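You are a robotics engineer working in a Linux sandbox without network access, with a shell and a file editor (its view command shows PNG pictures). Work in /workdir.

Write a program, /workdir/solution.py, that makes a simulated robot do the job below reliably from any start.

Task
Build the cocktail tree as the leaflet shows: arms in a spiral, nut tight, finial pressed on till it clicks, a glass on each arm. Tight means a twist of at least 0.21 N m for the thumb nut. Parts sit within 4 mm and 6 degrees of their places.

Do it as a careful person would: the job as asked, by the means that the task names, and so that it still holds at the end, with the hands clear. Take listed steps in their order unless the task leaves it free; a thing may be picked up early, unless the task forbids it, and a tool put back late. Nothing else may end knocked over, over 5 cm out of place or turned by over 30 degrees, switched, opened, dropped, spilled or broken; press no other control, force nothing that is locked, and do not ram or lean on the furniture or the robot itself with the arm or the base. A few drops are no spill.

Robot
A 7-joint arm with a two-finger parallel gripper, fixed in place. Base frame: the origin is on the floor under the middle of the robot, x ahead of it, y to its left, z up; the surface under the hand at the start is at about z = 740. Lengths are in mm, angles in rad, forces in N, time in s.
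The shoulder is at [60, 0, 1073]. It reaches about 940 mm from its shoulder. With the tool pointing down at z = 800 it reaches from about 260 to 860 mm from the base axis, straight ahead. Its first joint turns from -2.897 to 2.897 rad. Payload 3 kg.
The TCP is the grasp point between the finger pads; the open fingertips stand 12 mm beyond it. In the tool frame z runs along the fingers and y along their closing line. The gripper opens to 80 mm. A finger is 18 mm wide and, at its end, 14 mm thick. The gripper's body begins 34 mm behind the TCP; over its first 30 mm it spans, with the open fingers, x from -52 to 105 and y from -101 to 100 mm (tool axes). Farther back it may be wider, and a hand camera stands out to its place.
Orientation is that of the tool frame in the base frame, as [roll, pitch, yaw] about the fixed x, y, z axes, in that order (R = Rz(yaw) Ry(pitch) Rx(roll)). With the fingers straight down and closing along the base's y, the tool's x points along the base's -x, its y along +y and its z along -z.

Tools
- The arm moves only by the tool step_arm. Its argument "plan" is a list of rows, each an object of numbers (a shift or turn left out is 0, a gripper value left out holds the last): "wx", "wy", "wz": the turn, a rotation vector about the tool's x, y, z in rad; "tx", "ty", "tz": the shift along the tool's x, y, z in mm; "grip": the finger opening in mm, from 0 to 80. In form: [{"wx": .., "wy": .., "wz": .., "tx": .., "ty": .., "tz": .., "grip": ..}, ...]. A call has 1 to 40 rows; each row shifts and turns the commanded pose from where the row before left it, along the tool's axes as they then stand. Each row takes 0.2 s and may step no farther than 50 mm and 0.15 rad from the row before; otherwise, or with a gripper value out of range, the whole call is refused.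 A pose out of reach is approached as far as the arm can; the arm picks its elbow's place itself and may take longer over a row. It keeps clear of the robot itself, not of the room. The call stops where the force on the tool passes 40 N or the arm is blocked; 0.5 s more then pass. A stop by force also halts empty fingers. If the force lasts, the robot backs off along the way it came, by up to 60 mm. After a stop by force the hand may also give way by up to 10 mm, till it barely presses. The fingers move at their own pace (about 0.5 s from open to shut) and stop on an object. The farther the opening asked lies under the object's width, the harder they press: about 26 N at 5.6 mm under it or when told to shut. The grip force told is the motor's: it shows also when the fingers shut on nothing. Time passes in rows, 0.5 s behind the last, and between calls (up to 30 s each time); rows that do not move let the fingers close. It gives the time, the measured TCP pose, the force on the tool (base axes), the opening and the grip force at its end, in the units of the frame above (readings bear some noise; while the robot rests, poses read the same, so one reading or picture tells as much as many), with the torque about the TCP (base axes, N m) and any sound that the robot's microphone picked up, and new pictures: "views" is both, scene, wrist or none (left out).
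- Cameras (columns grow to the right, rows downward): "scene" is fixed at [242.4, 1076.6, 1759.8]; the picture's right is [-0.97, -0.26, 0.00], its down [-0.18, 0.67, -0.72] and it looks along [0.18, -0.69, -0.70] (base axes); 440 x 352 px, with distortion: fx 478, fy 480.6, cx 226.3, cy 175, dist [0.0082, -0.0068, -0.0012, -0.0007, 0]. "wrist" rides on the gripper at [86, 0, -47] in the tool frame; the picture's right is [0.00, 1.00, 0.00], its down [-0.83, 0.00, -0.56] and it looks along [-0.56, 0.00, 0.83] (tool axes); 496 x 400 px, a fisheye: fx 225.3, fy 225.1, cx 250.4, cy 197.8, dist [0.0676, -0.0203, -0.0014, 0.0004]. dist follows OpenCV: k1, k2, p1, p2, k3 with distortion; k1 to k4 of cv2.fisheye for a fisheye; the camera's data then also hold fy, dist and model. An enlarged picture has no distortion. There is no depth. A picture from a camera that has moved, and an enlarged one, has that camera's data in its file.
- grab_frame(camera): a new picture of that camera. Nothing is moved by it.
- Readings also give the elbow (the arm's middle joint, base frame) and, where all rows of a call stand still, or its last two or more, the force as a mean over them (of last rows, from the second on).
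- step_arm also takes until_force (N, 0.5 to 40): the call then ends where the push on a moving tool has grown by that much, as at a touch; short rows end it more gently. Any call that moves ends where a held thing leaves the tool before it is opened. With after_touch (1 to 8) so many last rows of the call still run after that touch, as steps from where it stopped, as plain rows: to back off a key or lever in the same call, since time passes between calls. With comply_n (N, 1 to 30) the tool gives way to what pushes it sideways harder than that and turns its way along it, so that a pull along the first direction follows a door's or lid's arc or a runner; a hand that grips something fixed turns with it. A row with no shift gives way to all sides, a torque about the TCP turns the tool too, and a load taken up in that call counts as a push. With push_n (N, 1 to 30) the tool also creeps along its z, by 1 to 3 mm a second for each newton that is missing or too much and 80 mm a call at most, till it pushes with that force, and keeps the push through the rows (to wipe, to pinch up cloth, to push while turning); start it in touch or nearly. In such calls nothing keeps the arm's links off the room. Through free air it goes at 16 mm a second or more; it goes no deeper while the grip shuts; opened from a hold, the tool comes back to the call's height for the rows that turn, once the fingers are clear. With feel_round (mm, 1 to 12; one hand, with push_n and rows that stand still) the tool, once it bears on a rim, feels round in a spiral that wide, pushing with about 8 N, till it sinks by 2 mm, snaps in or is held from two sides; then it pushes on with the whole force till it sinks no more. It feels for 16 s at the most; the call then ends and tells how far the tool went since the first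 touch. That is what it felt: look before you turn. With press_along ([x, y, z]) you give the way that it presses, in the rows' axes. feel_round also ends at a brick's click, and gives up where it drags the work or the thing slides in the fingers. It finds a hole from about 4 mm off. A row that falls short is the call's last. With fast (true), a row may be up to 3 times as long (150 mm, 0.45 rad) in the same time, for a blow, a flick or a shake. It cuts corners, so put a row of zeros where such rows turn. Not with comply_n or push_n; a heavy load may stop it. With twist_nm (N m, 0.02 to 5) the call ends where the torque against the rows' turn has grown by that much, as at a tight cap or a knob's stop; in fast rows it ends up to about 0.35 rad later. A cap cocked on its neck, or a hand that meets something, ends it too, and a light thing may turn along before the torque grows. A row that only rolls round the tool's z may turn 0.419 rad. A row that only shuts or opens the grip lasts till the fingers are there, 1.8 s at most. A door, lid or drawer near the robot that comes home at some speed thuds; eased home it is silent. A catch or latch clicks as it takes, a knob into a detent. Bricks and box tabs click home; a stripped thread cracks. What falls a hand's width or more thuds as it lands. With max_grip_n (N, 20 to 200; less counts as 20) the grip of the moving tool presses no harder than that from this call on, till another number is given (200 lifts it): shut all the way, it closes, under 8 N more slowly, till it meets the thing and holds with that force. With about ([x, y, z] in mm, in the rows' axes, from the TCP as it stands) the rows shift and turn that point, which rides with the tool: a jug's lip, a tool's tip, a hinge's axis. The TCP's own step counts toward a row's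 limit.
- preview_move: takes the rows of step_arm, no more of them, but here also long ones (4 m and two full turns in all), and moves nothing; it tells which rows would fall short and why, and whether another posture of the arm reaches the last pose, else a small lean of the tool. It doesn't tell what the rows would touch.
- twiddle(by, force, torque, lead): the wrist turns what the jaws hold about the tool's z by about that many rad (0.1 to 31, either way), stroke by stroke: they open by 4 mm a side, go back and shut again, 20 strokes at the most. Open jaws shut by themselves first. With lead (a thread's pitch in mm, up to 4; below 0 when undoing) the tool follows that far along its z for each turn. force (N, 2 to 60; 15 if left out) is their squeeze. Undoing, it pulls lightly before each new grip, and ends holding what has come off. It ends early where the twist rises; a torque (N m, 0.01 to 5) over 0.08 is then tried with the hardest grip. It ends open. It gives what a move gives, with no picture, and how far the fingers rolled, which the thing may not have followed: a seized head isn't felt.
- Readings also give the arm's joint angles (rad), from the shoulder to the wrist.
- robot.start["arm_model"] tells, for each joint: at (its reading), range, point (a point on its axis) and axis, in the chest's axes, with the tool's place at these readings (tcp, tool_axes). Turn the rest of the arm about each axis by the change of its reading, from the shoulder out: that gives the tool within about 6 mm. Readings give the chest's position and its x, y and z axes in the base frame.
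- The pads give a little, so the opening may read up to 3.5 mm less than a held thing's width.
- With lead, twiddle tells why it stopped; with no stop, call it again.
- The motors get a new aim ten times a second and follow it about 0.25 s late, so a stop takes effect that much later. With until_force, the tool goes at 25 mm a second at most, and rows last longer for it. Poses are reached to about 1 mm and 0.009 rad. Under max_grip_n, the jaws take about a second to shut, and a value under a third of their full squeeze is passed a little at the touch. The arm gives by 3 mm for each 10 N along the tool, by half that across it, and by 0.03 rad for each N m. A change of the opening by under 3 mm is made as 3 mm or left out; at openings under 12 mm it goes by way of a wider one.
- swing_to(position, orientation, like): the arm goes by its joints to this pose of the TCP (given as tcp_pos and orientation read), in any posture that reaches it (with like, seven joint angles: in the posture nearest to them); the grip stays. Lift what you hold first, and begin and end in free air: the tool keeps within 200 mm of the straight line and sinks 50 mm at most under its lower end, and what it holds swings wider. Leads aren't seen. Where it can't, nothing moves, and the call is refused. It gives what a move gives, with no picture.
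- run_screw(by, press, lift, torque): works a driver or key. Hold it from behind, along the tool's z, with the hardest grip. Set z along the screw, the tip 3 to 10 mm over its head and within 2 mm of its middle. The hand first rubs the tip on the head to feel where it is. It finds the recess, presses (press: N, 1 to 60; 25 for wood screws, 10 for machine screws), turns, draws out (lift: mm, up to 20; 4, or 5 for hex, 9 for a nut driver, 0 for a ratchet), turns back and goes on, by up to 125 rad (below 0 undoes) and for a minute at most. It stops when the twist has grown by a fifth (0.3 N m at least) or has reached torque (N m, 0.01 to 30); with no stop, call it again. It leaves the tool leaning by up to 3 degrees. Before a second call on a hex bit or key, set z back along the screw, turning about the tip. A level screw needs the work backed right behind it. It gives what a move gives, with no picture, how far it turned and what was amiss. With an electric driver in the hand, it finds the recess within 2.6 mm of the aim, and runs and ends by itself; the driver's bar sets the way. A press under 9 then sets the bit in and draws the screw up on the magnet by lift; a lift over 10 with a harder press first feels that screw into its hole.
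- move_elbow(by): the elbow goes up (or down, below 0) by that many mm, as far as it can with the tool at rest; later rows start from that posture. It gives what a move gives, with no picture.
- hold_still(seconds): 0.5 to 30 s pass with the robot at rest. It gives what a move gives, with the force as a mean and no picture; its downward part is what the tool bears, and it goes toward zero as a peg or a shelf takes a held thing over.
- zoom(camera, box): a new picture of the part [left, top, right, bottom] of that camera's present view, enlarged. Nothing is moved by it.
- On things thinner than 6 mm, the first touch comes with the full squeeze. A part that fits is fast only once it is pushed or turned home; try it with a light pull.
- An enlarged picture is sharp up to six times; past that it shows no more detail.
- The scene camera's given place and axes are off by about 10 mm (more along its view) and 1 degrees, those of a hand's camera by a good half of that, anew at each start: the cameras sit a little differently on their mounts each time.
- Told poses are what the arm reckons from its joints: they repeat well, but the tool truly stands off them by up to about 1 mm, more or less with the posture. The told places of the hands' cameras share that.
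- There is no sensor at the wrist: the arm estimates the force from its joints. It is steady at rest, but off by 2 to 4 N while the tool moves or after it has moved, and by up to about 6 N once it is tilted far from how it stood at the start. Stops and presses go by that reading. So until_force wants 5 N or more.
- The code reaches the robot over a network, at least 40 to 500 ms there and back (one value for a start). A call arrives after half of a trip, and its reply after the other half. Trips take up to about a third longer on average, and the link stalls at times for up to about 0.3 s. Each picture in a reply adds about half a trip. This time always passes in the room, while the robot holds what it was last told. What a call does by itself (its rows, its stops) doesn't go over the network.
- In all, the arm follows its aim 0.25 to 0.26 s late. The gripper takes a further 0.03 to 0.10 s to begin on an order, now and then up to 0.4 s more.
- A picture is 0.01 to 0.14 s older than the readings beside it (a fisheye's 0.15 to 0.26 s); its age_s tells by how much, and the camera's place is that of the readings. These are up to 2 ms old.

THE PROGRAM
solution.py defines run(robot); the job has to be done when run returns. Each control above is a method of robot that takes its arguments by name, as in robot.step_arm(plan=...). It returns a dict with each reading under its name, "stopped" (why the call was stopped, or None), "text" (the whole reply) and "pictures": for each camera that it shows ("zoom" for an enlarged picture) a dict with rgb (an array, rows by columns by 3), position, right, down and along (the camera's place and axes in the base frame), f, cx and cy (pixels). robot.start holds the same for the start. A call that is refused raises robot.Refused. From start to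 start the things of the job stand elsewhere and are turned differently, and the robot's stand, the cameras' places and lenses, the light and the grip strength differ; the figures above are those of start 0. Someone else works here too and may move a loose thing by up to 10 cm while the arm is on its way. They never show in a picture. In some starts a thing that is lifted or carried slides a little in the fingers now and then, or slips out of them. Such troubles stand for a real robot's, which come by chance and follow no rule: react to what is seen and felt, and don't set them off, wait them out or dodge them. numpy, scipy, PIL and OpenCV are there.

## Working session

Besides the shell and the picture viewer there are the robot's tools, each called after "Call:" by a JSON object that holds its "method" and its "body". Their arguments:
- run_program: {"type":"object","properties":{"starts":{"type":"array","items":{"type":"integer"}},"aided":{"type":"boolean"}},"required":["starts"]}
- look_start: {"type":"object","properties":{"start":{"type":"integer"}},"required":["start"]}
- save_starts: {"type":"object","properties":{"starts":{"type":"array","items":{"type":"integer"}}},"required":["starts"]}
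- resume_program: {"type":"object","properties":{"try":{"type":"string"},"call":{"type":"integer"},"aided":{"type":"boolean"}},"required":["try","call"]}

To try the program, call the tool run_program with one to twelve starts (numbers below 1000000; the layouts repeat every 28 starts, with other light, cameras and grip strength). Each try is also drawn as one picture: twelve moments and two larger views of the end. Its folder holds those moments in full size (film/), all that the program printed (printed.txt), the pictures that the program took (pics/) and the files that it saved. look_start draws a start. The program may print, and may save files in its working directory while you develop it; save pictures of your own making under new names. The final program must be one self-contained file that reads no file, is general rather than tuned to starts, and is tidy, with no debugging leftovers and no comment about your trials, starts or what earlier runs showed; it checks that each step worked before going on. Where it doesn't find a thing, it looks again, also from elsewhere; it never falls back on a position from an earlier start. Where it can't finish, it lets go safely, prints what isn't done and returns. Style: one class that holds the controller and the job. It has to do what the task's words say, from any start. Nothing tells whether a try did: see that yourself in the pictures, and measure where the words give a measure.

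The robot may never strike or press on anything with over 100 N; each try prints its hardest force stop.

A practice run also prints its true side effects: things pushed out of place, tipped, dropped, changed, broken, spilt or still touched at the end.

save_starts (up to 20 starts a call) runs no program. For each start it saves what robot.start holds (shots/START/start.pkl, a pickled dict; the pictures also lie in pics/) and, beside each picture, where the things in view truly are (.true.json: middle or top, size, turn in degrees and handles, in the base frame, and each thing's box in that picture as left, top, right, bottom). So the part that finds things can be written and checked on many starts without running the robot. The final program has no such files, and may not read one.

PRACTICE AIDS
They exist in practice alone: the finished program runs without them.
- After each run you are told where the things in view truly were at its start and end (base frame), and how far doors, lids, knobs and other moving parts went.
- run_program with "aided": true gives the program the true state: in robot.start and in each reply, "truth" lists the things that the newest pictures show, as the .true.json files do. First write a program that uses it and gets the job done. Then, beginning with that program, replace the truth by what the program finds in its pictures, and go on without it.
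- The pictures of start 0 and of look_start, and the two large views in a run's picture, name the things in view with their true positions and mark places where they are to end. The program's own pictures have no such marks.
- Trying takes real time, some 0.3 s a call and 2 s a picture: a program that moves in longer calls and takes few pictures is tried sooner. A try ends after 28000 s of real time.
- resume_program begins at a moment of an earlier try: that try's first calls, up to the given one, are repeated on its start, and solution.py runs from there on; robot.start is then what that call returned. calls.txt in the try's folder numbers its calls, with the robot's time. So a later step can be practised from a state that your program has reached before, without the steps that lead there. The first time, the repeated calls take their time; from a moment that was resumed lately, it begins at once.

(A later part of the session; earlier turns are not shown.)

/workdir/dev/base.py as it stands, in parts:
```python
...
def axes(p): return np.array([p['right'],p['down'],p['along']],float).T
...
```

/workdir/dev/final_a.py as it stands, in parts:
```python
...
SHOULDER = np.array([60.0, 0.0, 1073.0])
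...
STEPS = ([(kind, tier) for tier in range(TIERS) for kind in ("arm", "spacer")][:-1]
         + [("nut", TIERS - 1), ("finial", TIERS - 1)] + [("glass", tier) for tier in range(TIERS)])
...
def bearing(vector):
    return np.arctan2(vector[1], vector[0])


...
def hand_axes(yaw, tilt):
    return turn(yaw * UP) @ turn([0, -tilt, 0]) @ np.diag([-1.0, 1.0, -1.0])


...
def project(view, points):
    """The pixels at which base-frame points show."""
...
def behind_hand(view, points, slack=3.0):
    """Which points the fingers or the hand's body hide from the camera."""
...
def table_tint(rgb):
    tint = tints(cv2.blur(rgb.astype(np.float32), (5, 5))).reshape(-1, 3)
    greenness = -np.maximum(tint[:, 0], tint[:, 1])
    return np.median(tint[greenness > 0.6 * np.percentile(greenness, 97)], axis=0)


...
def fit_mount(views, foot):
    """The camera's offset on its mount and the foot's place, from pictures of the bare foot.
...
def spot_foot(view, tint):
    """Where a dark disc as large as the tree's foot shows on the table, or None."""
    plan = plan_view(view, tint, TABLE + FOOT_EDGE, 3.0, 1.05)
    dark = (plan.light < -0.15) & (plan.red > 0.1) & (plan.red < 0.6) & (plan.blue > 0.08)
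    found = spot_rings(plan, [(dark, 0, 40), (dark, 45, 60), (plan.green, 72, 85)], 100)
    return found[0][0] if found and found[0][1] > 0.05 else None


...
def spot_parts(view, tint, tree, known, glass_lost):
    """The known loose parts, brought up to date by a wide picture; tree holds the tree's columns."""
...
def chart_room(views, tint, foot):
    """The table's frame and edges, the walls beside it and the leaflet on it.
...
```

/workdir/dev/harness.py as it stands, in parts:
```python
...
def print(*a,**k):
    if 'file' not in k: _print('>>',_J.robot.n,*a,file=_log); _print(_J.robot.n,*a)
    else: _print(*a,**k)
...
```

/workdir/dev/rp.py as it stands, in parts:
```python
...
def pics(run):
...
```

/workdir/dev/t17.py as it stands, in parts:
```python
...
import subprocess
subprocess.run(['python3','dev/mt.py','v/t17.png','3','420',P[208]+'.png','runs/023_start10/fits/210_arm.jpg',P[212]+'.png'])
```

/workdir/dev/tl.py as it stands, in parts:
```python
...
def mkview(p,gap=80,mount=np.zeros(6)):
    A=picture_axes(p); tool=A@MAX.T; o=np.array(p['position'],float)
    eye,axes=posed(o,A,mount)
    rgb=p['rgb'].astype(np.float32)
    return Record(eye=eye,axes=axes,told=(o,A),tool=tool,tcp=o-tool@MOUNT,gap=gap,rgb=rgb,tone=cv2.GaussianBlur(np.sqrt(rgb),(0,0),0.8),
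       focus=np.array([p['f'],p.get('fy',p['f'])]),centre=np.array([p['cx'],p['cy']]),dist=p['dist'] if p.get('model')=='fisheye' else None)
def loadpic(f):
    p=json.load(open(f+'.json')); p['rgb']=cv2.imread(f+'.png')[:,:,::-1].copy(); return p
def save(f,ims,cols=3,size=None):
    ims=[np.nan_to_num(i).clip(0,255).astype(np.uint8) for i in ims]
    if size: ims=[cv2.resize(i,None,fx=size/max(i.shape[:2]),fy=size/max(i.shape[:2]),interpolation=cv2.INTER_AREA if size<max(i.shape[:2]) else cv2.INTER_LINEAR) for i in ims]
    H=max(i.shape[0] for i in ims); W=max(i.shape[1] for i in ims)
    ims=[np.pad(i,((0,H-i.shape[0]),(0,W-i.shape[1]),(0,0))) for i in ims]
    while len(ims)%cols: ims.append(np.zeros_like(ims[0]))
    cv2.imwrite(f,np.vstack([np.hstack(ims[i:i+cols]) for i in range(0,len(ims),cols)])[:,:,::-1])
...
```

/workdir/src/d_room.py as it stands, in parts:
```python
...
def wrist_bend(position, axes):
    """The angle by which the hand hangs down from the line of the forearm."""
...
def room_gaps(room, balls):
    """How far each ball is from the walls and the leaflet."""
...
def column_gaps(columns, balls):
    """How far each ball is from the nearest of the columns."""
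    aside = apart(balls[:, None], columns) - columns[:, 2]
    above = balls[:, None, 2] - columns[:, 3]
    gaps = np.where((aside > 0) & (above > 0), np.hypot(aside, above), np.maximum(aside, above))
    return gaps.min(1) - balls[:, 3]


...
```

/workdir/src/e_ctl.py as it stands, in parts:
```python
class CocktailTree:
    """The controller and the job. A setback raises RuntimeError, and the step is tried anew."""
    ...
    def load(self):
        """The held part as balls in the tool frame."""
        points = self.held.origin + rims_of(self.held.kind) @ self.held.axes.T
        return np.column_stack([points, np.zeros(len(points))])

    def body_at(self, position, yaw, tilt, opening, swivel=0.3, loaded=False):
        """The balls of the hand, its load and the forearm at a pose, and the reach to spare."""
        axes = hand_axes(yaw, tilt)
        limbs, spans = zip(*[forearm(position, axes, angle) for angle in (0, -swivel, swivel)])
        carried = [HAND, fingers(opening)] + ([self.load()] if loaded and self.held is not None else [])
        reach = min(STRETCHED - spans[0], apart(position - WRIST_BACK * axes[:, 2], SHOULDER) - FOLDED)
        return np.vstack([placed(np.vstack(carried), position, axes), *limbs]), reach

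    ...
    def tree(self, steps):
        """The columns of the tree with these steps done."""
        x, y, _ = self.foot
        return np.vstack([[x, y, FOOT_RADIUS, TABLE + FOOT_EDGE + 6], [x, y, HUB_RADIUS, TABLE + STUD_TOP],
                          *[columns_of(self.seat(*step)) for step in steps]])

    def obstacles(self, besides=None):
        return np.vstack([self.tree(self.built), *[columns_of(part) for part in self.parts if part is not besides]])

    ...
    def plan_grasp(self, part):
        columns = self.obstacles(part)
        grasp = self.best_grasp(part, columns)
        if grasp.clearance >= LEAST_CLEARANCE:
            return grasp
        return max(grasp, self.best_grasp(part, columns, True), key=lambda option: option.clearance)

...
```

```bash
cd /workdir && cat > dev/cold.py <<'E'
# rebuilds a controller state from the pictures of a clean run
exec(open('/workdir/dev/rp.py').read())
exec(open('/workdir/src/d_room.py').read()); exec(open('/workdir/src/e_ctl.py').read())
def cold(run,done,first,gap=80,last=12):
    P=pics(run); j=CocktailTree.__new__(CocktailTree)
    lens=loadpic(f'/workdir/runs/{run}/pics/000_wrist'); j.lens=lens; j.tint=table_tint(lens['rgb'])
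    cache=f'/workdir/runs/{run}/cold.pkl'
    Z=[f for n,f in sorted(P.items()) if f.endswith('zoom')]; W=[(n,f) for n,f in sorted(P.items()) if f.endswith('wrist')]
    if os.path.exists(cache): j.mount,j.foot,j.room=pickle.load(open(cache,'rb'))
    else:
        z0=min(n for n,f in P.items() if f.endswith('zoom'))
        foot=spot_foot(mkview(([lens]+[loadpic(f) for n,f in W if n<z0])[-1]),j.tint)
        j.mount,j.foot,ok=fit_mount([mkview(loadpic(f)) for f in Z[:5]],foot)
        z6=sorted(n for n,f in P.items() if f.endswith('zoom'))[6]
        j.room=chart_room([mkview(loadpic(f),80,j.mount) for n,f in W if z0<n<z6-3],j.tint,j.foot)
        pickle.dump((j.mount,j.foot,j.room),open(cache,'wb'))
    j.first_angle=np.radians(first); j.built=STEPS[:done]; j.parts=[]; j.doubted=[]; j.balked=[]; j.held=None
    j.at_tree=j.clicked=j.fell_short=False; j.yaw=bearing(j.foot-SHOULDER); j.tilt=0.
    return j,P,W
CASES={20:(18,150),21:(10,-165),23:(9,-165),25:(11,-120)}
def terms(j,position,yaw,tilt,opening,columns):
    balls,reach=j.body_at(position,yaw,tilt,opening)
    return np.array([column_gaps(columns,balls).min(),room_gaps(j.room,balls).min()-6,reach,18+40*wrist_bend(position,hand_axes(yaw,tilt))])
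E
cat > dev/t21.py <<'E'
exec(open('/workdir/dev/cold.py').read())
for s,(done,first) in CASES.items():
    j,P,W=cold(f'027_start{s}',done,first); r=j.room
    print(s,'foot',j.foot,'axis',round(np.degrees(bearing(r.axes[:,0]))),r.low,r.high,[(n,round(e)) for n,e in r.walls],np.round(r.leaflet))
    p={20:(-124,-519),21:(705,527),23:(478,-124),25:(130,420)}[s]; print('  local',(np.r_[p,740]-r.origin)@r.axes)
    for n,f in W[-14:]:
        j.parts=spot_parts(mkview(loadpic(f),80,j.mount),j.tint,j.tree(j.built),j.parts,s==20)
    print('  ',' '.join(f'{p.kind[:2]}{"T"*p.tipped}({p.place[0]:.0f},{p.place[1]:.0f}){p.score:.2f}' for p in j.parts))
    if s==20:
        for p in j.parts:
            g=j.plan_grasp(p); print(p.kind,g.yaw,g.tilt,terms(j,g.position,g.yaw,g.tilt,g.opening,j.obstacles(p)))
    print('  zooms late',[n for n,f in sorted(P.items()) if f.endswith('zoom')][-6:],'wides',[n for n,f in W[-30:]])
E
python3 dev/t21.py
```

```text
20 foot [ 393.34 -327.06  740.  ] axis -60 [-239.7  -599.15] [462.22 599.82] [(array([1., 0., 0.]), 462), (array([-0., -1., -0.]), 599)] [ 204. -209.  211.]
  local [ -90.9  -544.26    0.  ]
   glT(-147,-519)0.39
glass -2.617993877991495 0.3 [240.89  -5.72 224.06  20.09]
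  zooms late [577, 582, 593, 599, 600, 606] wides [612, 614, 618, 620, 622, 624, 626, 628, 630, 632, 634, 636, 638, 640, 642, 644, 646, 648, 650, 652, 654, 656, 658, 660, 662, 664, 666, 668, 670, 672]
21 foot [542.97 152.13 740.  ] axis -15 [-239.69 -600.3 ] [460.02 598.17] [(array([1., 0., 0.]), 460), (array([-0., -1., -0.]), 600)] [ 204. -210.  210.]
  local [ 60.54 403.88   0.  ]
   fi(476,-117)1.00 ar(704,526)0.82 nu(302,-257)1.00 gl(335,-181)0.84 gl(587,-135)0.83 gl(517,-223)0.79 gl(667,-279)0.71 gl(437,-177)0.70 gl(426,70)0.68 gl(450,133)0.39
  zooms late [235, 242, 255, 261, 263, 268] wides [240, 253, 270, 272, 274, 276, 278, 280, 282, 284, 286, 289, 291, 293, 295, 297, 299, 301, 303, 305, 307, 309, 311, 313, 315, 317, 319, 321, 323, 325]
23 foot [508.54 -24.32 740.  ] axis -15 [-240.1  -597.51] [461.   599.64] [(array([1., 0., 0.]), 461), (array([-0., -1., -0.]), 598)] [ 204. -208.  212.]
  local [  -3.56 -104.19    0.  ]
   fi(191,-430)1.00 ar(741,335)0.81 nu(263,-192)1.00 gl(604,-315)0.94 gl(314,-254)0.91 gl(516,-477)0.86 gl(529,-280)0.78 gl(307,-372)0.75 gl(406,-407)0.62 gl(415,-44)0.35
  zooms late [229, 232, 235, 239, 314, 316] wides [334, 336, 338, 340, 342, 344, 346, 348, 350, 352, 354, 356, 358, 360, 362, 364, 366, 368, 370, 372, 374, 376, 378, 380, 382, 384, 386, 388, 390, 392]
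25 foot [427.21 341.59 740.  ] axis 30 [-240.36 -598.89] [458.29 599.15] [(array([1., 0., 0.]), 458), (array([-0., -1., -0.]), 599)] [ 204. -209.  211.]
  local [-218.26  216.43    0.  ]
   fi(311,109)0.93 gl(474,124)0.92 gl(734,-76)0.85 gl(386,156)0.73 gl(636,32)0.73 gl(510,4)0.71 gl(708,96)0.62
  zooms late [259, 264, 268, 272, 276, 288] wides [391, 393, 395, 397, 399, 401, 403, 405, 407, 409, 411, 413, 415, 417, 419, 421, 423, 425, 427, 429, 431, 433, 435, 437, 439, 441, 443, 445, 447, 449]
```

```bash
cd /workdir && cat > dev/t22.py <<'E'
exec(open('/workdir/dev/cold.py').read())
ims=[]
for s,p,z in ((25,(130,420),8),(23,(478,-124),10),(20,(-130,-519),20)):
    j,P,W=cold(f'027_start{s}',*CASES[s]); p=np.array([*p,740.+z]); c=[]
    for n,f in W[-24:]:
        v=mkview(loadpic(f),80,j.mount); px=project(v,p)
        if (px>10).all() and (px<[486,390]).all() and not behind_hand(v,p): c.append((np.linalg.norm(v.eye-p),n,v))
    c.sort(key=lambda a:a[0]); c=[a for i,a in enumerate(c) if not i or a[0]-c[i-1][0]>4]
    for d,n,v in (c[:5]+c[:1]*5)[:5]:
        im=top(v,p,70,260,500); cv2.putText(im,f'{n} d{d:.0f}',(3,14),0,.45,(255,255,0),1); ims.append(im)
save('v/t17.png',ims,5)
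E
python3 dev/t22.py
```

```text
(no output)
```

View /workdir/v/t17.png

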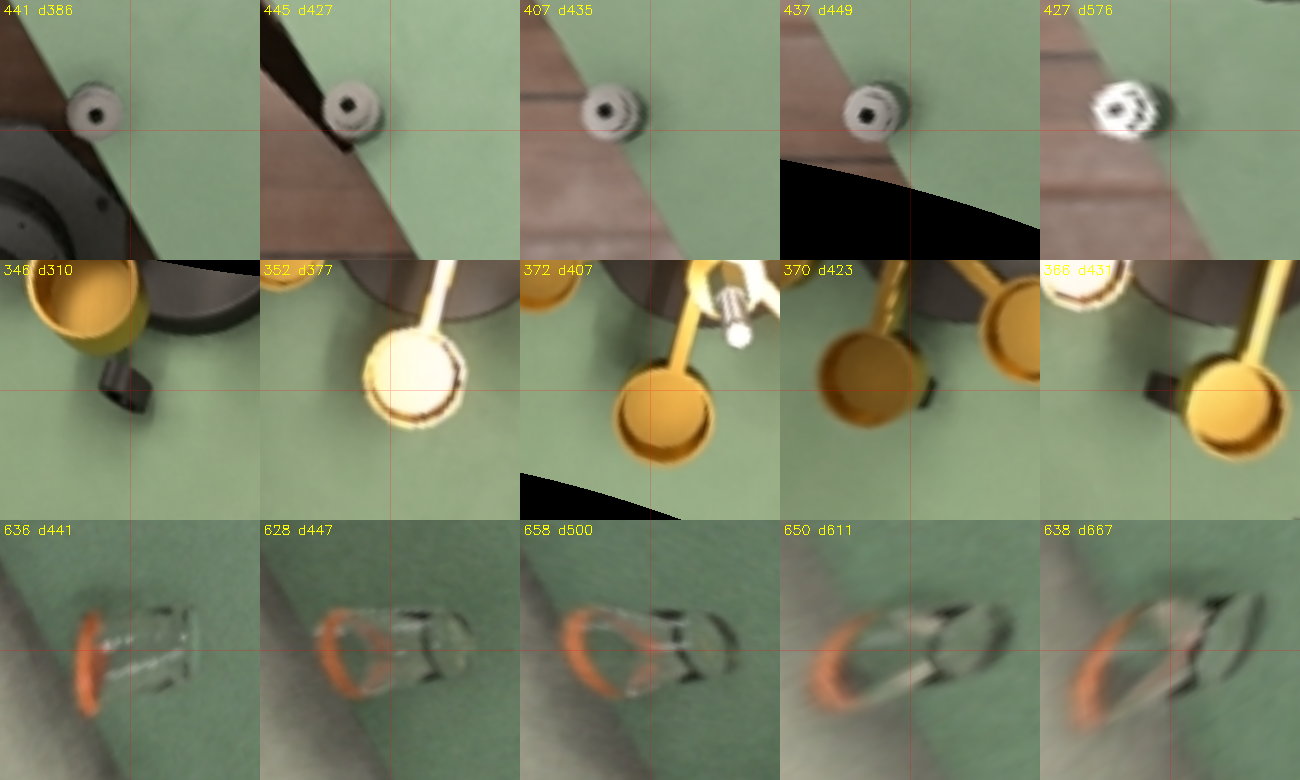

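```bash
cd /workdir && wc -l src/*.py solution.py && cat src/a_geom.py src/d_room.py
```

```text
   179 src/a_geom.py
   319 src/b_fit.py
   204 src/c_map.py
   121 src/d_room.py
   836 src/e_ctl.py
  1661 solution.py
  3320 total
"""Builds the cocktail tree with the hand camera as the only eye.

Lengths are in mm and angles in rad, in the base frame. A hand pose is a TCP
position, a yaw (the way the hand camera faces) and a tilt (above 0 the
fingers lean that way, below 0 they lean towards the camera).
"""
from itertools import product
from types import SimpleNamespace as Record

import cv2
import numpy as np
from scipy import ndimage
from scipy.optimize import least_squares
from scipy.spatial.transform import Rotation

PI = np.pi
UP = np.array([0.0, 0.0, 1.0])
LEVEL = np.eye(3)
SHOULDER = np.array([60.0, 0.0, 1073.0])
UPPER_ARM, FOREARM, FOREARM_KINK, WRIST_BACK, WRIST_ASIDE = 326.6, 392.8, 0.212, 210.0, 88.0
TABLE = 740.0
LEAFLET_TOP, LEAFLET_LEAN = 275.0, 0.42
CAMERA_PLACE = np.array([85.8, 0.0, -47.05])
CAMERA_AXES = np.array([[0, 1, 0], [-0.82705, 0, -0.56213], [-0.56213, 0, 0.82705]]).T

# The kit. Heights on the tree are given above the table.
FOOT_RADIUS, FOOT_EDGE, COLLAR_TOP = 65.0, 12.0, 30.0
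POLE_FLATS, HEX_TOP, STUD_FOOT, STUD_TOP, STUD_RADIUS = 12.0, 166.5, 171.0, 200.0, 4.0
ARM_HEIGHT, ARM_SPAN, BAR_HALF = 12.0, 90.0, 3.8
HUB_RADIUS, HUB_FLATS, CUP_RADIUS, CUP_BORE, CUP_FLOOR = 13.2, 12.5, 22.95, 20.9, 2.5
SPACER_HEIGHT, SPACER_RADIUS, SPACER_BORE = 14.0, 11.9, 7.5
NUT_HEIGHT, NUT_BOSS, NUT_RADIUS, NUT_BORE = 14.0, 4.0, 15.2, 4.3
BALL_RADIUS, NECK_RADIUS, NECK_TOP, NECK_END = 15.9, 9.5, 14.5, 22.3
GLASS_HEIGHT, GLASS_RADIUS, GLASS_BORE, GLASS_BASE = 56.0, 23.5, 20.5, 17.5
GLASS_BAND = ((22.85, 47.0), (23.5, 53.2))
TIERS, THREAD_PITCH, NUT_TIGHT, NUT_TORQUE, FINIAL_HOME = 6, 1.25, 0.21, 0.33, 213.9
BULK = {"arm": (CUP_RADIUS, ARM_HEIGHT), "spacer": (SPACER_RADIUS, SPACER_HEIGHT), "nut": (NUT_RADIUS, NUT_HEIGHT),
        "finial": (24.0, 40.0), "glass": (GLASS_RADIUS, GLASS_HEIGHT)}
# Parts on their side: the angle from upright, the point of their axis by which they are
# taken, that point's height above the table, and the hand's tilts at which they are righted.
LYING = {"finial": Record(tip=1.27, along=0.0, height=BALL_RADIUS),
         "glass": Record(tip=1.46, along=44.0, height=22.3, tilts=(-0.9,)),
         "spacer": Record(tip=PI / 2, along=7.0, height=SPACER_RADIUS, tilts=(-0.7, -0.55))}
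STEPS = ([(kind, tier) for tier in range(TIERS) for kind in ("arm", "spacer")][:-1]
         + [("nut", TIERS - 1), ("finial", TIERS - 1)] + [("glass", tier) for tier in range(TIERS)])

# How parts are held: the jaws' opening, the part's width, the TCP's height above the table,
# the yaws from the part's own direction and the tilts at which it is taken for the tree,
# and the range of tilts at which the hand can set it on the tree.
ALL_ROUND = np.arange(24) * PI / 12
GRIPS = {
    "arm": Record(opening=30, width=7.5, height=15.0, yaws=[PI], tilts=(0.175, 0.26), leans=(0.08, 0.55)),
    "spacer": Record(opening=45, width=23.0, height=13.5, yaws=ALL_ROUND,
                     tilts=(0.0, 0.15, -0.15, 0.3, -0.3, -0.45), leans=(-0.6, 0.55)),
    "nut": Record(opening=50, width=29.0, height=17.0, yaws=ALL_ROUND[1::2],
                  tilts=(0.0, 0.15, -0.15, 0.3, -0.3), leans=(-0.4, 0.4)),
    "finial": Record(opening=54, width=31.0, height=BALL_RADIUS, yaws=[PI],
                     tilts=(-0.6, -0.45, -0.75), leans=(0.2, 1.0)),
    "glass": Record(opening=68, width=45.5, height=46.0, yaws=ALL_ROUND, tilts=(0.38, 0.5, 0.22), leans=(0.0, 0.75))}
SPARE_TILTS = (0.0, 0.15, -0.15, 0.3, -0.3, -0.5, -0.65, -0.8)
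ARM_GRIP, ATTEMPTS = 56.0, 8
FOLDED, STRETCHED, LEAST_CLEARANCE = 287.0, 706.0, 6.0

# Seeing: the least score of a spotted part, the least share of a found outline, and the
# places (along, across, facing) about the foot from which the table is looked over.
LEAST_SCORE, WOOD_WARMTH = 0.35, 0.29
LEAST_SHARE = {"arm": 0.55, "spacer": 0.5, "nut": 0.66, "finial": 0.6, "glass": 0.56}
LOOKOUTS = ((-40, 130, 1.57), (-40, -130, -1.57), (60, 400, 1.57), (60, -400, -1.57), (230, 330, 0.6),
            (200, -330, -0.6), (-150, 330, 0.0), (-150, -330, 0.0), (-130, 0, 0.0), (100, 0, 3.0))


# ---------------------------------------------------------------- geometry

def heading(angle):
    """The level unit vector at an angle, or an array of them."""
    return np.stack([np.cos(angle), np.sin(angle), np.zeros_like(angle, float)], axis=-1)


def bearing(vector):
    return np.arctan2(vector[1], vector[0])


def unit(vector):
    return vector / np.linalg.norm(vector)


def wrap(angle, period=2 * PI):
    return (angle + period / 2) % period - period / 2


def at_height(point, z):
    return np.array([point[0], point[1], z], float)


def apart(a, b):
    """The level distance between points."""
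    return np.linalg.norm(np.asarray(a)[..., :2] - np.asarray(b)[..., :2], axis=-1)


def turn(rotvec):
    return Rotation.from_rotvec(rotvec).as_matrix()


def workable(yaw, position):
    """The same yaw, within the turn that the wrist can make at a position."""
    middle = bearing(position - SHOULDER) + PI / 4
    return middle + wrap(yaw - middle)


def hand_axes(yaw, tilt):
    return turn(yaw * UP) @ turn([0, -tilt, 0]) @ np.diag([-1.0, 1.0, -1.0])


def read_axes(reply):
    return Rotation.from_euler("xyz", reply["orientation"]).as_matrix()


# ------------------------------------------------------------------ camera

def picture_axes(picture):
    return Rotation.from_matrix(np.column_stack([picture[k] for k in ("right", "down", "along")])).as_matrix()


def fisheye_radius(angle, k):
    square = angle * angle
    return angle * (1 + square * (k[0] + square * (k[1] + square * (k[2] + square * k[3]))))


def project(view, points):
    """The pixels at which base-frame points show."""
    local = (points - view.eye) @ view.axes
    if view.dist is None:
        scale = 1 / np.maximum(local[..., 2], 1e-3)
    else:
        off = np.maximum(np.hypot(local[..., 0], local[..., 1]), 1e-9)
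        scale = fisheye_radius(np.minimum(np.arctan2(off, local[..., 2]), 1.5), view.dist) / off
    return local[..., :2] * scale[..., None] * view.focus + view.centre


def sample(image, pixels):
    """Image values at an array of pixels; NaN outside of the picture."""
    flat = pixels.reshape(-1, 2).astype(np.float32)
    count = len(flat)
    flat = np.concatenate([flat, np.zeros((-count % 1024, 2), np.float32)]).reshape(-1, 1024, 2)
    values = cv2.remap(image, flat, None, cv2.INTER_LINEAR, borderMode=cv2.BORDER_CONSTANT, borderValue=[np.nan] * 4)
    return values.reshape(-1, *image.shape[2:])[:count].reshape(pixels.shape[:-1] + image.shape[2:])


def behind_hand(view, points, slack=3.0):
    """Which points the fingers or the hand's body hide from the camera."""
    eye = (view.eye - view.tcp) @ view.tool
    ray = (points - view.eye) @ view.tool
    ray = np.where(np.abs(ray) < 1e-6, 1e-6, ray)
    half = view.gap / 2
    boxes = [([-22, -101, -100], [22, 101, -34])]
    for side in (-1, 1):
        for inner, outer, back, tip in ((0, 14, -8, 12), (10, 27, -34, -8)):
            across = sorted((side * (half + inner), side * (half + outer)))
            boxes.append(([-9, across[0], back], [9, across[1], tip]))
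    hidden = np.zeros(points.shape[:-1], bool)
    for low, high in boxes:
        a, b = (np.array(low) - slack - eye) / ray, (np.array(high) + slack - eye) / ray
        enter, leave = np.minimum(a, b).max(-1), np.maximum(a, b).min(-1)
        hidden |= (enter < leave) & (enter > 0) & (enter < 1)
    return hidden


def tints(rgb):
    """Redness and blueness against green, and brightness, all logarithmic."""
    level = np.log(rgb + 6.0)
    return np.stack([level[..., 0] - level[..., 1], level[..., 2] - level[..., 1], level[..., 1]], axis=-1)


def table_tint(rgb):
    tint = tints(cv2.blur(rgb.astype(np.float32), (5, 5))).reshape(-1, 3)
    greenness = -np.maximum(tint[:, 0], tint[:, 1])
    return np.median(tint[greenness > 0.6 * np.percentile(greenness, 97)], axis=0)




# --------------------------------------------------------------- clearance
# A body is a cloud of balls in the tool frame, as rows of x, y, z and radius.

def block(low, high, pitch=14.0):
    ticks = [np.linspace(a, b, int(np.ceil(abs(b - a) / pitch)) + 1) for a, b in zip(low, high)]
    points = np.stack(np.meshgrid(*ticks), axis=-1).reshape(-1, 3)
    on_edge = np.sum((points == low) | (points == high), axis=1) >= 2
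    points = points[on_edge | (points[:, 2] == high[2])]
    return np.column_stack([points, np.zeros(len(points))])


HAND = np.vstack([block((-22, -101, -70), (22, 101, -34)), block((-32, -101, -105), (32, 101, -75), 30),
                  block((-52, -17, -85), (-28, 17, -48)), block((65, -18, -65), (105, 18, -34)),
                  [[35, 0, -55, 10], [50, 0, -52, 10], [0, 0, -130, 46], [0, 0, -165, 46], [0, 0, -215, 50],
                   [0, 0, -250, 48], [-44, -44, -133, 30]]])
# Along the forearm from the wrist, to its left, and radius.
FOREARM_BALLS = np.array([[0, -15, 52], [0, 40, 52], [0, 88, 52], [60, 75, 42],
                          [120, 60, 42], [190, 10, 55], [270, 0, 60]])


def fingers(opening):
    half = opening / 2
    return np.array([[x, side * (half + out), z, 0] for x in (-9, 0, 9) for side in (-1, 1)
                     for out, z in ((0, 12), (14, 12), (16, -4), (27, -20))])


def forearm(position, axes, swivel):
    """Balls round the wrist and forearm with the elbow swung aside by an angle, and the wrist's span."""
    tool = axes[:, 2]
    flange = position - WRIST_BACK * tool
    elbow = SHOULDER + 300 * UP
    for _ in range(3):
        inward = unit(elbow - flange - tool * (tool @ (elbow - flange)))
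        wrist = flange + WRIST_ASIDE * inward
        span = np.linalg.norm(wrist - SHOULDER)
        out, left = (wrist - SHOULDER) / span, heading(bearing(wrist - SHOULDER) + PI / 2)
        cosine = np.clip((span ** 2 + UPPER_ARM ** 2 - FOREARM ** 2) / (2 * span * UPPER_ARM), -1, 1)
        raised = np.cos(swivel) * np.cross(out, left) + np.sin(swivel) * left
        elbow = SHOULDER + UPPER_ARM * (cosine * out + np.sqrt(1 - cosine ** 2) * raised)
    frame = np.array([unit(elbow - wrist), np.cross(tool, inward)])
    return np.column_stack([wrist + FOREARM_BALLS[:, :2] @ frame, FOREARM_BALLS[:, 2]]), span


def wrist_bend(position, axes):
    """The angle by which the hand hangs down from the line of the forearm."""
    flange = position - WRIST_BACK * axes[:, 2] - SHOULDER
    out = heading(bearing(flange))
    lean = np.arctan2(axes[:, 2] @ out, -axes[2, 2])
    wrist = flange - WRIST_ASIDE * (np.cos(lean) * out + np.sin(lean) * UP)
    span = np.linalg.norm(wrist)
    cosine = np.clip((span ** 2 + FOREARM ** 2 - UPPER_ARM ** 2) / (2 * span * FOREARM), -1, 1)
    return PI - lean - np.arccos(wrist[2] / span) - np.arccos(cosine) - FOREARM_KINK


def rims_of(kind):
    """Points round both ends of a part, in the frame of its outline."""
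    radius, height = BULK[kind]
    ends = {"arm": [(HUB_RADIUS, 0), (CUP_RADIUS, 0, ARM_SPAN)],
            "glass": [(GLASS_BASE, 0), (GLASS_RADIUS, GLASS_HEIGHT)],
            "finial": [(BALL_RADIUS, 0), (NECK_RADIUS, -NECK_END)]}.get(kind, [(radius, 0), (radius, height)])
    return np.vstack([ring(*end, count=12)[:, :3] for end in ends])


def placed(balls, position, axes):
    return np.column_stack([position + balls[:, :3] @ axes.T, balls[:, 3]])


def room_gaps(room, balls):
    """How far each ball is from the walls and the leaflet."""
    local = (balls[:, :3] - room.origin) @ room.axes
    gaps = np.full(len(balls), 1000.0)
    for normal, edge in room.walls:
        gaps = np.minimum(gaps, edge - local @ normal)
    if room.leaflet is not None:
        front, right, left = room.leaflet
        x, y, z = local.T
        before = (front - x) * np.cos(LEAFLET_LEAN) + z * np.sin(LEAFLET_LEAN)
        gaps = np.minimum(gaps, np.max([before, right - y, y - left, z - LEAFLET_TOP], axis=0))
    return gaps - balls[:, 3]


def column_gaps(columns, balls):
    """How far each ball is from the nearest of the columns."""
    aside = apart(balls[:, None], columns) - columns[:, 2]
    above = balls[:, None, 2] - columns[:, 3]
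    gaps = np.where((aside > 0) & (above > 0), np.hypot(aside, above), np.maximum(aside, above))
    return gaps.min(1) - balls[:, 3]


def clear_lift(columns, balls, margin=22.0):
    """How far the balls must rise to pass over the columns, and over a glass anywhere."""
    near = apart(balls[:, None], columns) < columns[:, 2] + balls[:, None, 3] + margin
    tops = np.where(near, columns[:, 3], 0).max(1).clip(TABLE + GLASS_HEIGHT)
    return np.max(tops + margin + balls[:, 3] - balls[:, 2])


def fingertip_height(tilt):
    """The TCP's height above a surface that the fingertips just clear."""
    return 1.5 + 12 * np.cos(tilt) + 9 * abs(np.sin(tilt))


def grip_place(part, yaw, tilt):
    """Where the TCP goes to take a part from the table."""
    height = max(LYING[part.kind].height + 3 if part.tipped else GRIPS[part.kind].height, fingertip_height(tilt))
    if part.kind == "arm":
        return part.place + ARM_GRIP * heading(part.angle) + height * UP
    above = max(0.0, height - (LYING[part.kind].height if part.tipped else BULK[part.kind][1] - 5))
    return part.place - above * np.tan(tilt) * heading(yaw) + height * UP


def cup_of(arm):
    return arm.place + ARM_SPAN * heading(arm.angle)


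def hook_place(cup, yaw, tilt):
    """Where the TCP goes for the shut fingertips to stand in an arm's cup."""
    return cup - 12 * np.sin(tilt) * heading(yaw) + (3.5 + fingertip_height(tilt)) * UP
```

```bash
cd /workdir && cat src/c_map.py
```

```text
# ------------------------------------------------------- the table from above

def plan_view(view, tint, z, cell=2.0, steepest=1.0):
    """Lays a picture onto the level plane at z; tints are told against the table's."""
    extent = (view.eye[2] - z) * np.tan(steepest)
    ticks = np.arange(-extent, extent, cell)
    points = np.stack(np.broadcast_arrays(view.eye[0] + ticks[:, None], view.eye[1] + ticks, z), axis=-1)
    pixels = project(view, points)
    colour = tints(sample(view.rgb, pixels)) - tint
    seen = (np.isfinite(colour[..., 0]) & ~behind_hand(view, points) & (apart(points, view.eye) < extent - 2 * cell)
            & (np.linalg.norm(pixels - view.centre, axis=-1) < 1.08 * view.focus[0]))
    red, blue, light = np.where(seen[..., None], colour, 0).transpose(2, 0, 1).astype(np.float32)
    green = seen & (np.abs(red) < 0.12) & (np.abs(blue) < 0.13) & (light > -1.3)
    smooth = [cv2.blur(a.astype(np.float32), (int(70 / cell),) * 2) for a in (light * green, green)]
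    light = light - (smooth[0] + 0.01 * np.sum(light * green) / (1 + green.sum())) / (smooth[1] + 0.01)
    return Record(points=points, cell=cell, seen=seen, red=red, blue=blue, light=light, green=green)


def ring_mean(plan, layer, inner, outer):
    """The mean of a layer over the seen cells of a ring about each cell."""
    ticks = np.arange(-int(outer / plan.cell), int(outer / plan.cell) + 1) * plan.cell
    radius = np.hypot(ticks[:, None], ticks)
    kernel = ((radius >= inner) & (radius <= outer)).astype(np.float32)
    kernel /= kernel.sum()
    total, seen = (cv2.filter2D(a.astype(np.float32), -1, kernel, borderType=cv2.BORDER_CONSTANT)
                   for a in (layer * plan.seen, plan.seen))
    return total / np.maximum(seen, 0.7)


def layer_at(plan, layer, points):
    cells = np.round((points - plan.points[0, 0])[..., :2] / plan.cell).astype(int).clip(0, len(layer) - 1)
    return layer[cells[..., 0], cells[..., 1]]


def all_round(plan, layer, inner, outer, place):
    """The mean of a layer over the worse half of the twelve sectors of a ring."""
    spokes = heading(np.arange(48) * PI / 24)[:, None] * np.linspace(inner, outer, 5)[:, None]
    return np.sort(layer_at(plan, layer, place + spokes).reshape(12, -1).mean(1))[:6].mean()


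def spot_rings(plan, rings, spacing):
    """Places, with a score from 0 to 1, where each (layer, inner, outer) ring is filled."""
    score = np.prod([ring_mean(plan, *band) for band in rings], axis=0)
    score = cv2.GaussianBlur(score, (0, 0), 1.0)
    tops = np.argwhere((score > 0.25) & (score == ndimage.maximum_filter(score, int(spacing / plan.cell))))
    places = [plan.points[i, j] for i, j in tops]
    found = [(at_height(p, TABLE), np.prod([all_round(plan, *band, p) for band in rings])) for p in places]
    return sorted(found, key=lambda item: -item[1])


def spot_foot(view, tint):
    """Where a dark disc as large as the tree's foot shows on the table, or None."""
    plan = plan_view(view, tint, TABLE + FOOT_EDGE, 3.0, 1.05)
    dark = (plan.light < -0.15) & (plan.red > 0.1) & (plan.red < 0.6) & (plan.blue > 0.08)
    found = spot_rings(plan, [(dark, 0, 40), (dark, 45, 60), (plan.green, 72, 85)], 100)
    return found[0][0] if found and found[0][1] > 0.05 else None


def spot_arms(plan):
    """The hubs, angles and scores of the arms that lie in a plan view."""
    brass = plan.seen & (plan.red > 0.12) & ((plan.red - plan.blue > 0.2) | (plan.light > 0.2))
    other = np.where(plan.seen, ~brass, 0.7)
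    angles = np.radians(np.arange(0, 360, 2.0))
    shapes = [(brass, line((30, 0, 0), (72, 0, 0), 12)), (brass, ring(10.5, 0, count=12)),
              (other, np.vstack([line((22, y, 0), (56, y, 0), 8) for y in (-17, 17)])),
              (other, ring(23, 0, count=12)[2:-1])]
    found = []
    for cup, score in spot_rings(plan, [(brass, 0, 19), (brass, 15, 19), (other, 34, 40)], 40):
        for layer, shape in shapes:
            points = cup + (shape[:, :3] - [ARM_SPAN, 0, 0]) @ turn(-angles[:, None] * UP)
            score = score * layer_at(plan, layer, points).mean(1)
        score = ndimage.gaussian_filter1d(score, 1.0, mode="wrap")
        angle = angles[score.argmax()]
        found.append((cup - ARM_SPAN * heading(angle), score.max(), angle))
    return found


def orange_cells(plan):
    return (plan.red > 0.45) & (plan.red + 0.45 * plan.blue > 0.32)


def spot_bands(plan):
    """Places, with a score, of orange patches on the open table that are as large as a glass's band."""
    labels, count = ndimage.label(ndimage.binary_closing(orange_cells(plan), iterations=2))
    found = []
    for label in range(1, count + 1):
        points = plan.points[labels == label]
        place = at_height(points.mean(0), TABLE)
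        if len(points) * plan.cell ** 2 > 120 and 16 < apart(points, place).max() < 36:
            found.append((place, 0.5 * layer_at(plan, plan.green, place + ring(48, 0)[:, :3]).mean() ** 0.5))
    return found


def new_part(kind, place, angle=0.0, **facts):
    """A part's record: score and slant tell how well it was spotted, exact that its outline was fitted."""
    return Record(**{"kind": kind, "place": place, "angle": angle, "tipped": False,
                     "score": 1.0, "slant": 0.0, "exact": False, **facts})


def columns_of(part):
    """Upright cylinders that hold a part, as rows of x, y, radius and top."""
    radius, height = BULK[part.kind]
    steps = [(0, radius)]
    if part.kind == "arm":
        steps = [(0, HUB_RADIUS), (20, 6), (30, 6), (40, 6), (50, 6), (60, 6), (ARM_SPAN, CUP_RADIUS)]
    elif part.tipped:
        steps, height = [(0, radius + 3), (part.exact * height / 2, radius)], 2 * radius
    return np.array([[*(part.place + along * heading(part.angle))[:2], width, part.place[2] + height]
                     for along, width in steps])


def screened(eye, point, columns, slack):
    """Whether one of the columns holds a point or stands between it and the eye."""
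    sight = point + np.linspace(0, 1, 120)[:, None, None] * (eye - point)
    return bool(np.any((apart(sight, columns) < columns[:, 2] + slack) & (sight[..., 2] < columns[:, 3] + slack)))


def overlap(a, b):
    a, b = columns_of(a), columns_of(b)
    return bool(np.any(apart(a[:, None], b) < 0.85 * (a[:, None, 2] + b[:, 2])))


def spot_parts(view, tint, tree, known, glass_lost):
    """The known loose parts, brought up to date by a wide picture; tree holds the tree's columns."""
    low = plan_view(view, tint, TABLE + 8)
    high = plan_view(view, tint, TABLE + GLASS_HEIGHT - 4)
    grey = (low.red > 0.1) & (low.red < 0.55) & (low.blue > 0.06) & (low.light > -0.6)
    middle = plan_view(view, tint, TABLE + GLASS_RADIUS + 8)
    orange, by_table = orange_cells(low), ndimage.binary_dilation(low.green, iterations=10)
    marked = (high.light < -0.17) | (high.red > 0.15)
    candidates = {
        "arm": spot_arms(low),
        "finial": spot_rings(low, [(orange, 0, 8), (orange, 8, 13), (orange, 0, 13), (by_table & ~orange, 30, 37)], 40),
        "glass": spot_rings(high, [(marked, 19, 22.5), (~marked, 0, 12), (high.green, 30, 38)], 40),
        "nut": spot_rings(low, [(grey, 6, 12), (low.green, 23, 29)], 26),
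        "spacer": spot_rings(low, [(low.light < -0.4, 3, 10), (low.green & (low.light > -0.5), 22, 28)], 20),
        "tipped glass": spot_bands(middle) if glass_lost else []}
    fresh, columns = [], tree
    for name, found in candidates.items():
        for place, score, *angle in found:
            part = new_part(name.split()[-1], place, *angle, tipped="tipped" in name,
                            score=score, slant=apart(place, view.eye))
            top = GLASS_RADIUS + 8 if part.tipped else BULK[part.kind][1] - 5
            if score > LEAST_SCORE and not screened(view.eye, place + top * UP, columns, 6.0):
                fresh.append(part)
                columns = np.vstack([columns, columns_of(part)])

    parts = list(fresh)
    for old in known:
        plan, radii = (high, [17, 21, 25]) if old.kind == "glass" else (low, [5, 8, 11])
        rims = old.place + heading(ALL_ROUND)[:, None] * np.array(radii)[:, None]
        gone = layer_at(plan, plan.green & (plan.light > -0.17), rims).mean() > 0.9
        if old.tipped and old.kind == "glass":
            gone = layer_at(middle, middle.seen & ~orange_cells(middle), rims).all()
        twin = next((new for new in fresh if new.kind == old.kind and overlap(new, old)), None)
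        if twin is None:
            parts += [] if gone else [old]
        elif (apart(columns_of(twin)[-1], columns_of(old)[-1]) < 10 + 35 * twin.tipped
              and old.score - old.slant / 800 > twin.score - twin.slant / 800):
            vars(twin).update(vars(old))
    kept = []
    for part in sorted(parts, key=lambda p: -p.score - 0.3 * (p.kind in ("arm", "finial"))):
        if not any(overlap(part, other) for other in kept):
            kept.append(part)
    return kept


def chart_room(views, tint, foot):
    """The table's frame and edges, the walls beside it and the leaflet on it.

    The frame has its origin at the foot, its x away from the robot and its y to the left.
    """
    plans = [plan_view(view, tint, TABLE, 4.0, 1.08) for view in views]
    for plan in plans:
        labels, _ = ndimage.label(ndimage.binary_opening(plan.green, iterations=3))
        plan.green = labels == np.bincount(labels[labels > 0], minlength=2)[1:].argmax() + 1
    top = np.vstack([plan.points[plan.green][:, :2] for plan in plans]).astype(np.float32)
    ahead = bearing(foot - SHOULDER)
    axes = turn((ahead + wrap(np.radians(cv2.minAreaRect(top)[2]) - ahead, PI / 2)) * UP)
    places, green, warmth = (np.concatenate(layers) for layers in zip(*[
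        ((p.points[p.seen] - foot) @ axes, p.green[p.seen], (p.red - p.blue)[p.seen]) for p in plans]))
    low, high = np.percentile(places[green, :2], [0.1, 99.9], axis=0)

    walls = []
    for axis, side in ((0, 1), (1, 1), (1, -1)):
        edge = high[axis] if side > 0 else -low[axis]
        along = places[:, 1 - axis]
        beyond = (np.abs(side * places[:, axis] - edge - 90) < 50) & (along > low[1 - axis]) & (along < high[1 - axis])
        if beyond.sum() < 200 or np.median(warmth[beyond]) < WOOD_WARMTH:
            walls.append((side * LEVEL[axis], edge))

    cell = 6.0
    cells = np.round((places[green, :2] - low) / cell).astype(int)
    covered = np.ones(np.round((high - low) / cell).astype(int) + 1, bool)
    covered[tuple(cells[((cells >= 0) & (cells < covered.shape)).all(1)].T)] = False
    covered[:int((FOOT_RADIUS + 30 - low[0]) / cell)] = False
    labels, _ = ndimage.label(ndimage.binary_opening(covered, np.ones((12, 25))))
    behind = labels[:, int((-150 - low[1]) / cell):int((150 - low[1]) / cell)]
    leaflet = None
    if behind.any():
        spread = np.argwhere(labels == np.bincount(behind[behind > 0]).argmax()) * cell + low
        front = spread[spread[:, 0] < spread[:, 0].min() + 60]
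        leaflet = (front[:, 0].min() - cell, front[:, 1].min() - cell, front[:, 1].max() + cell)
    return Record(origin=foot, axes=axes, low=low, high=high, walls=walls, leaflet=leaflet)
```

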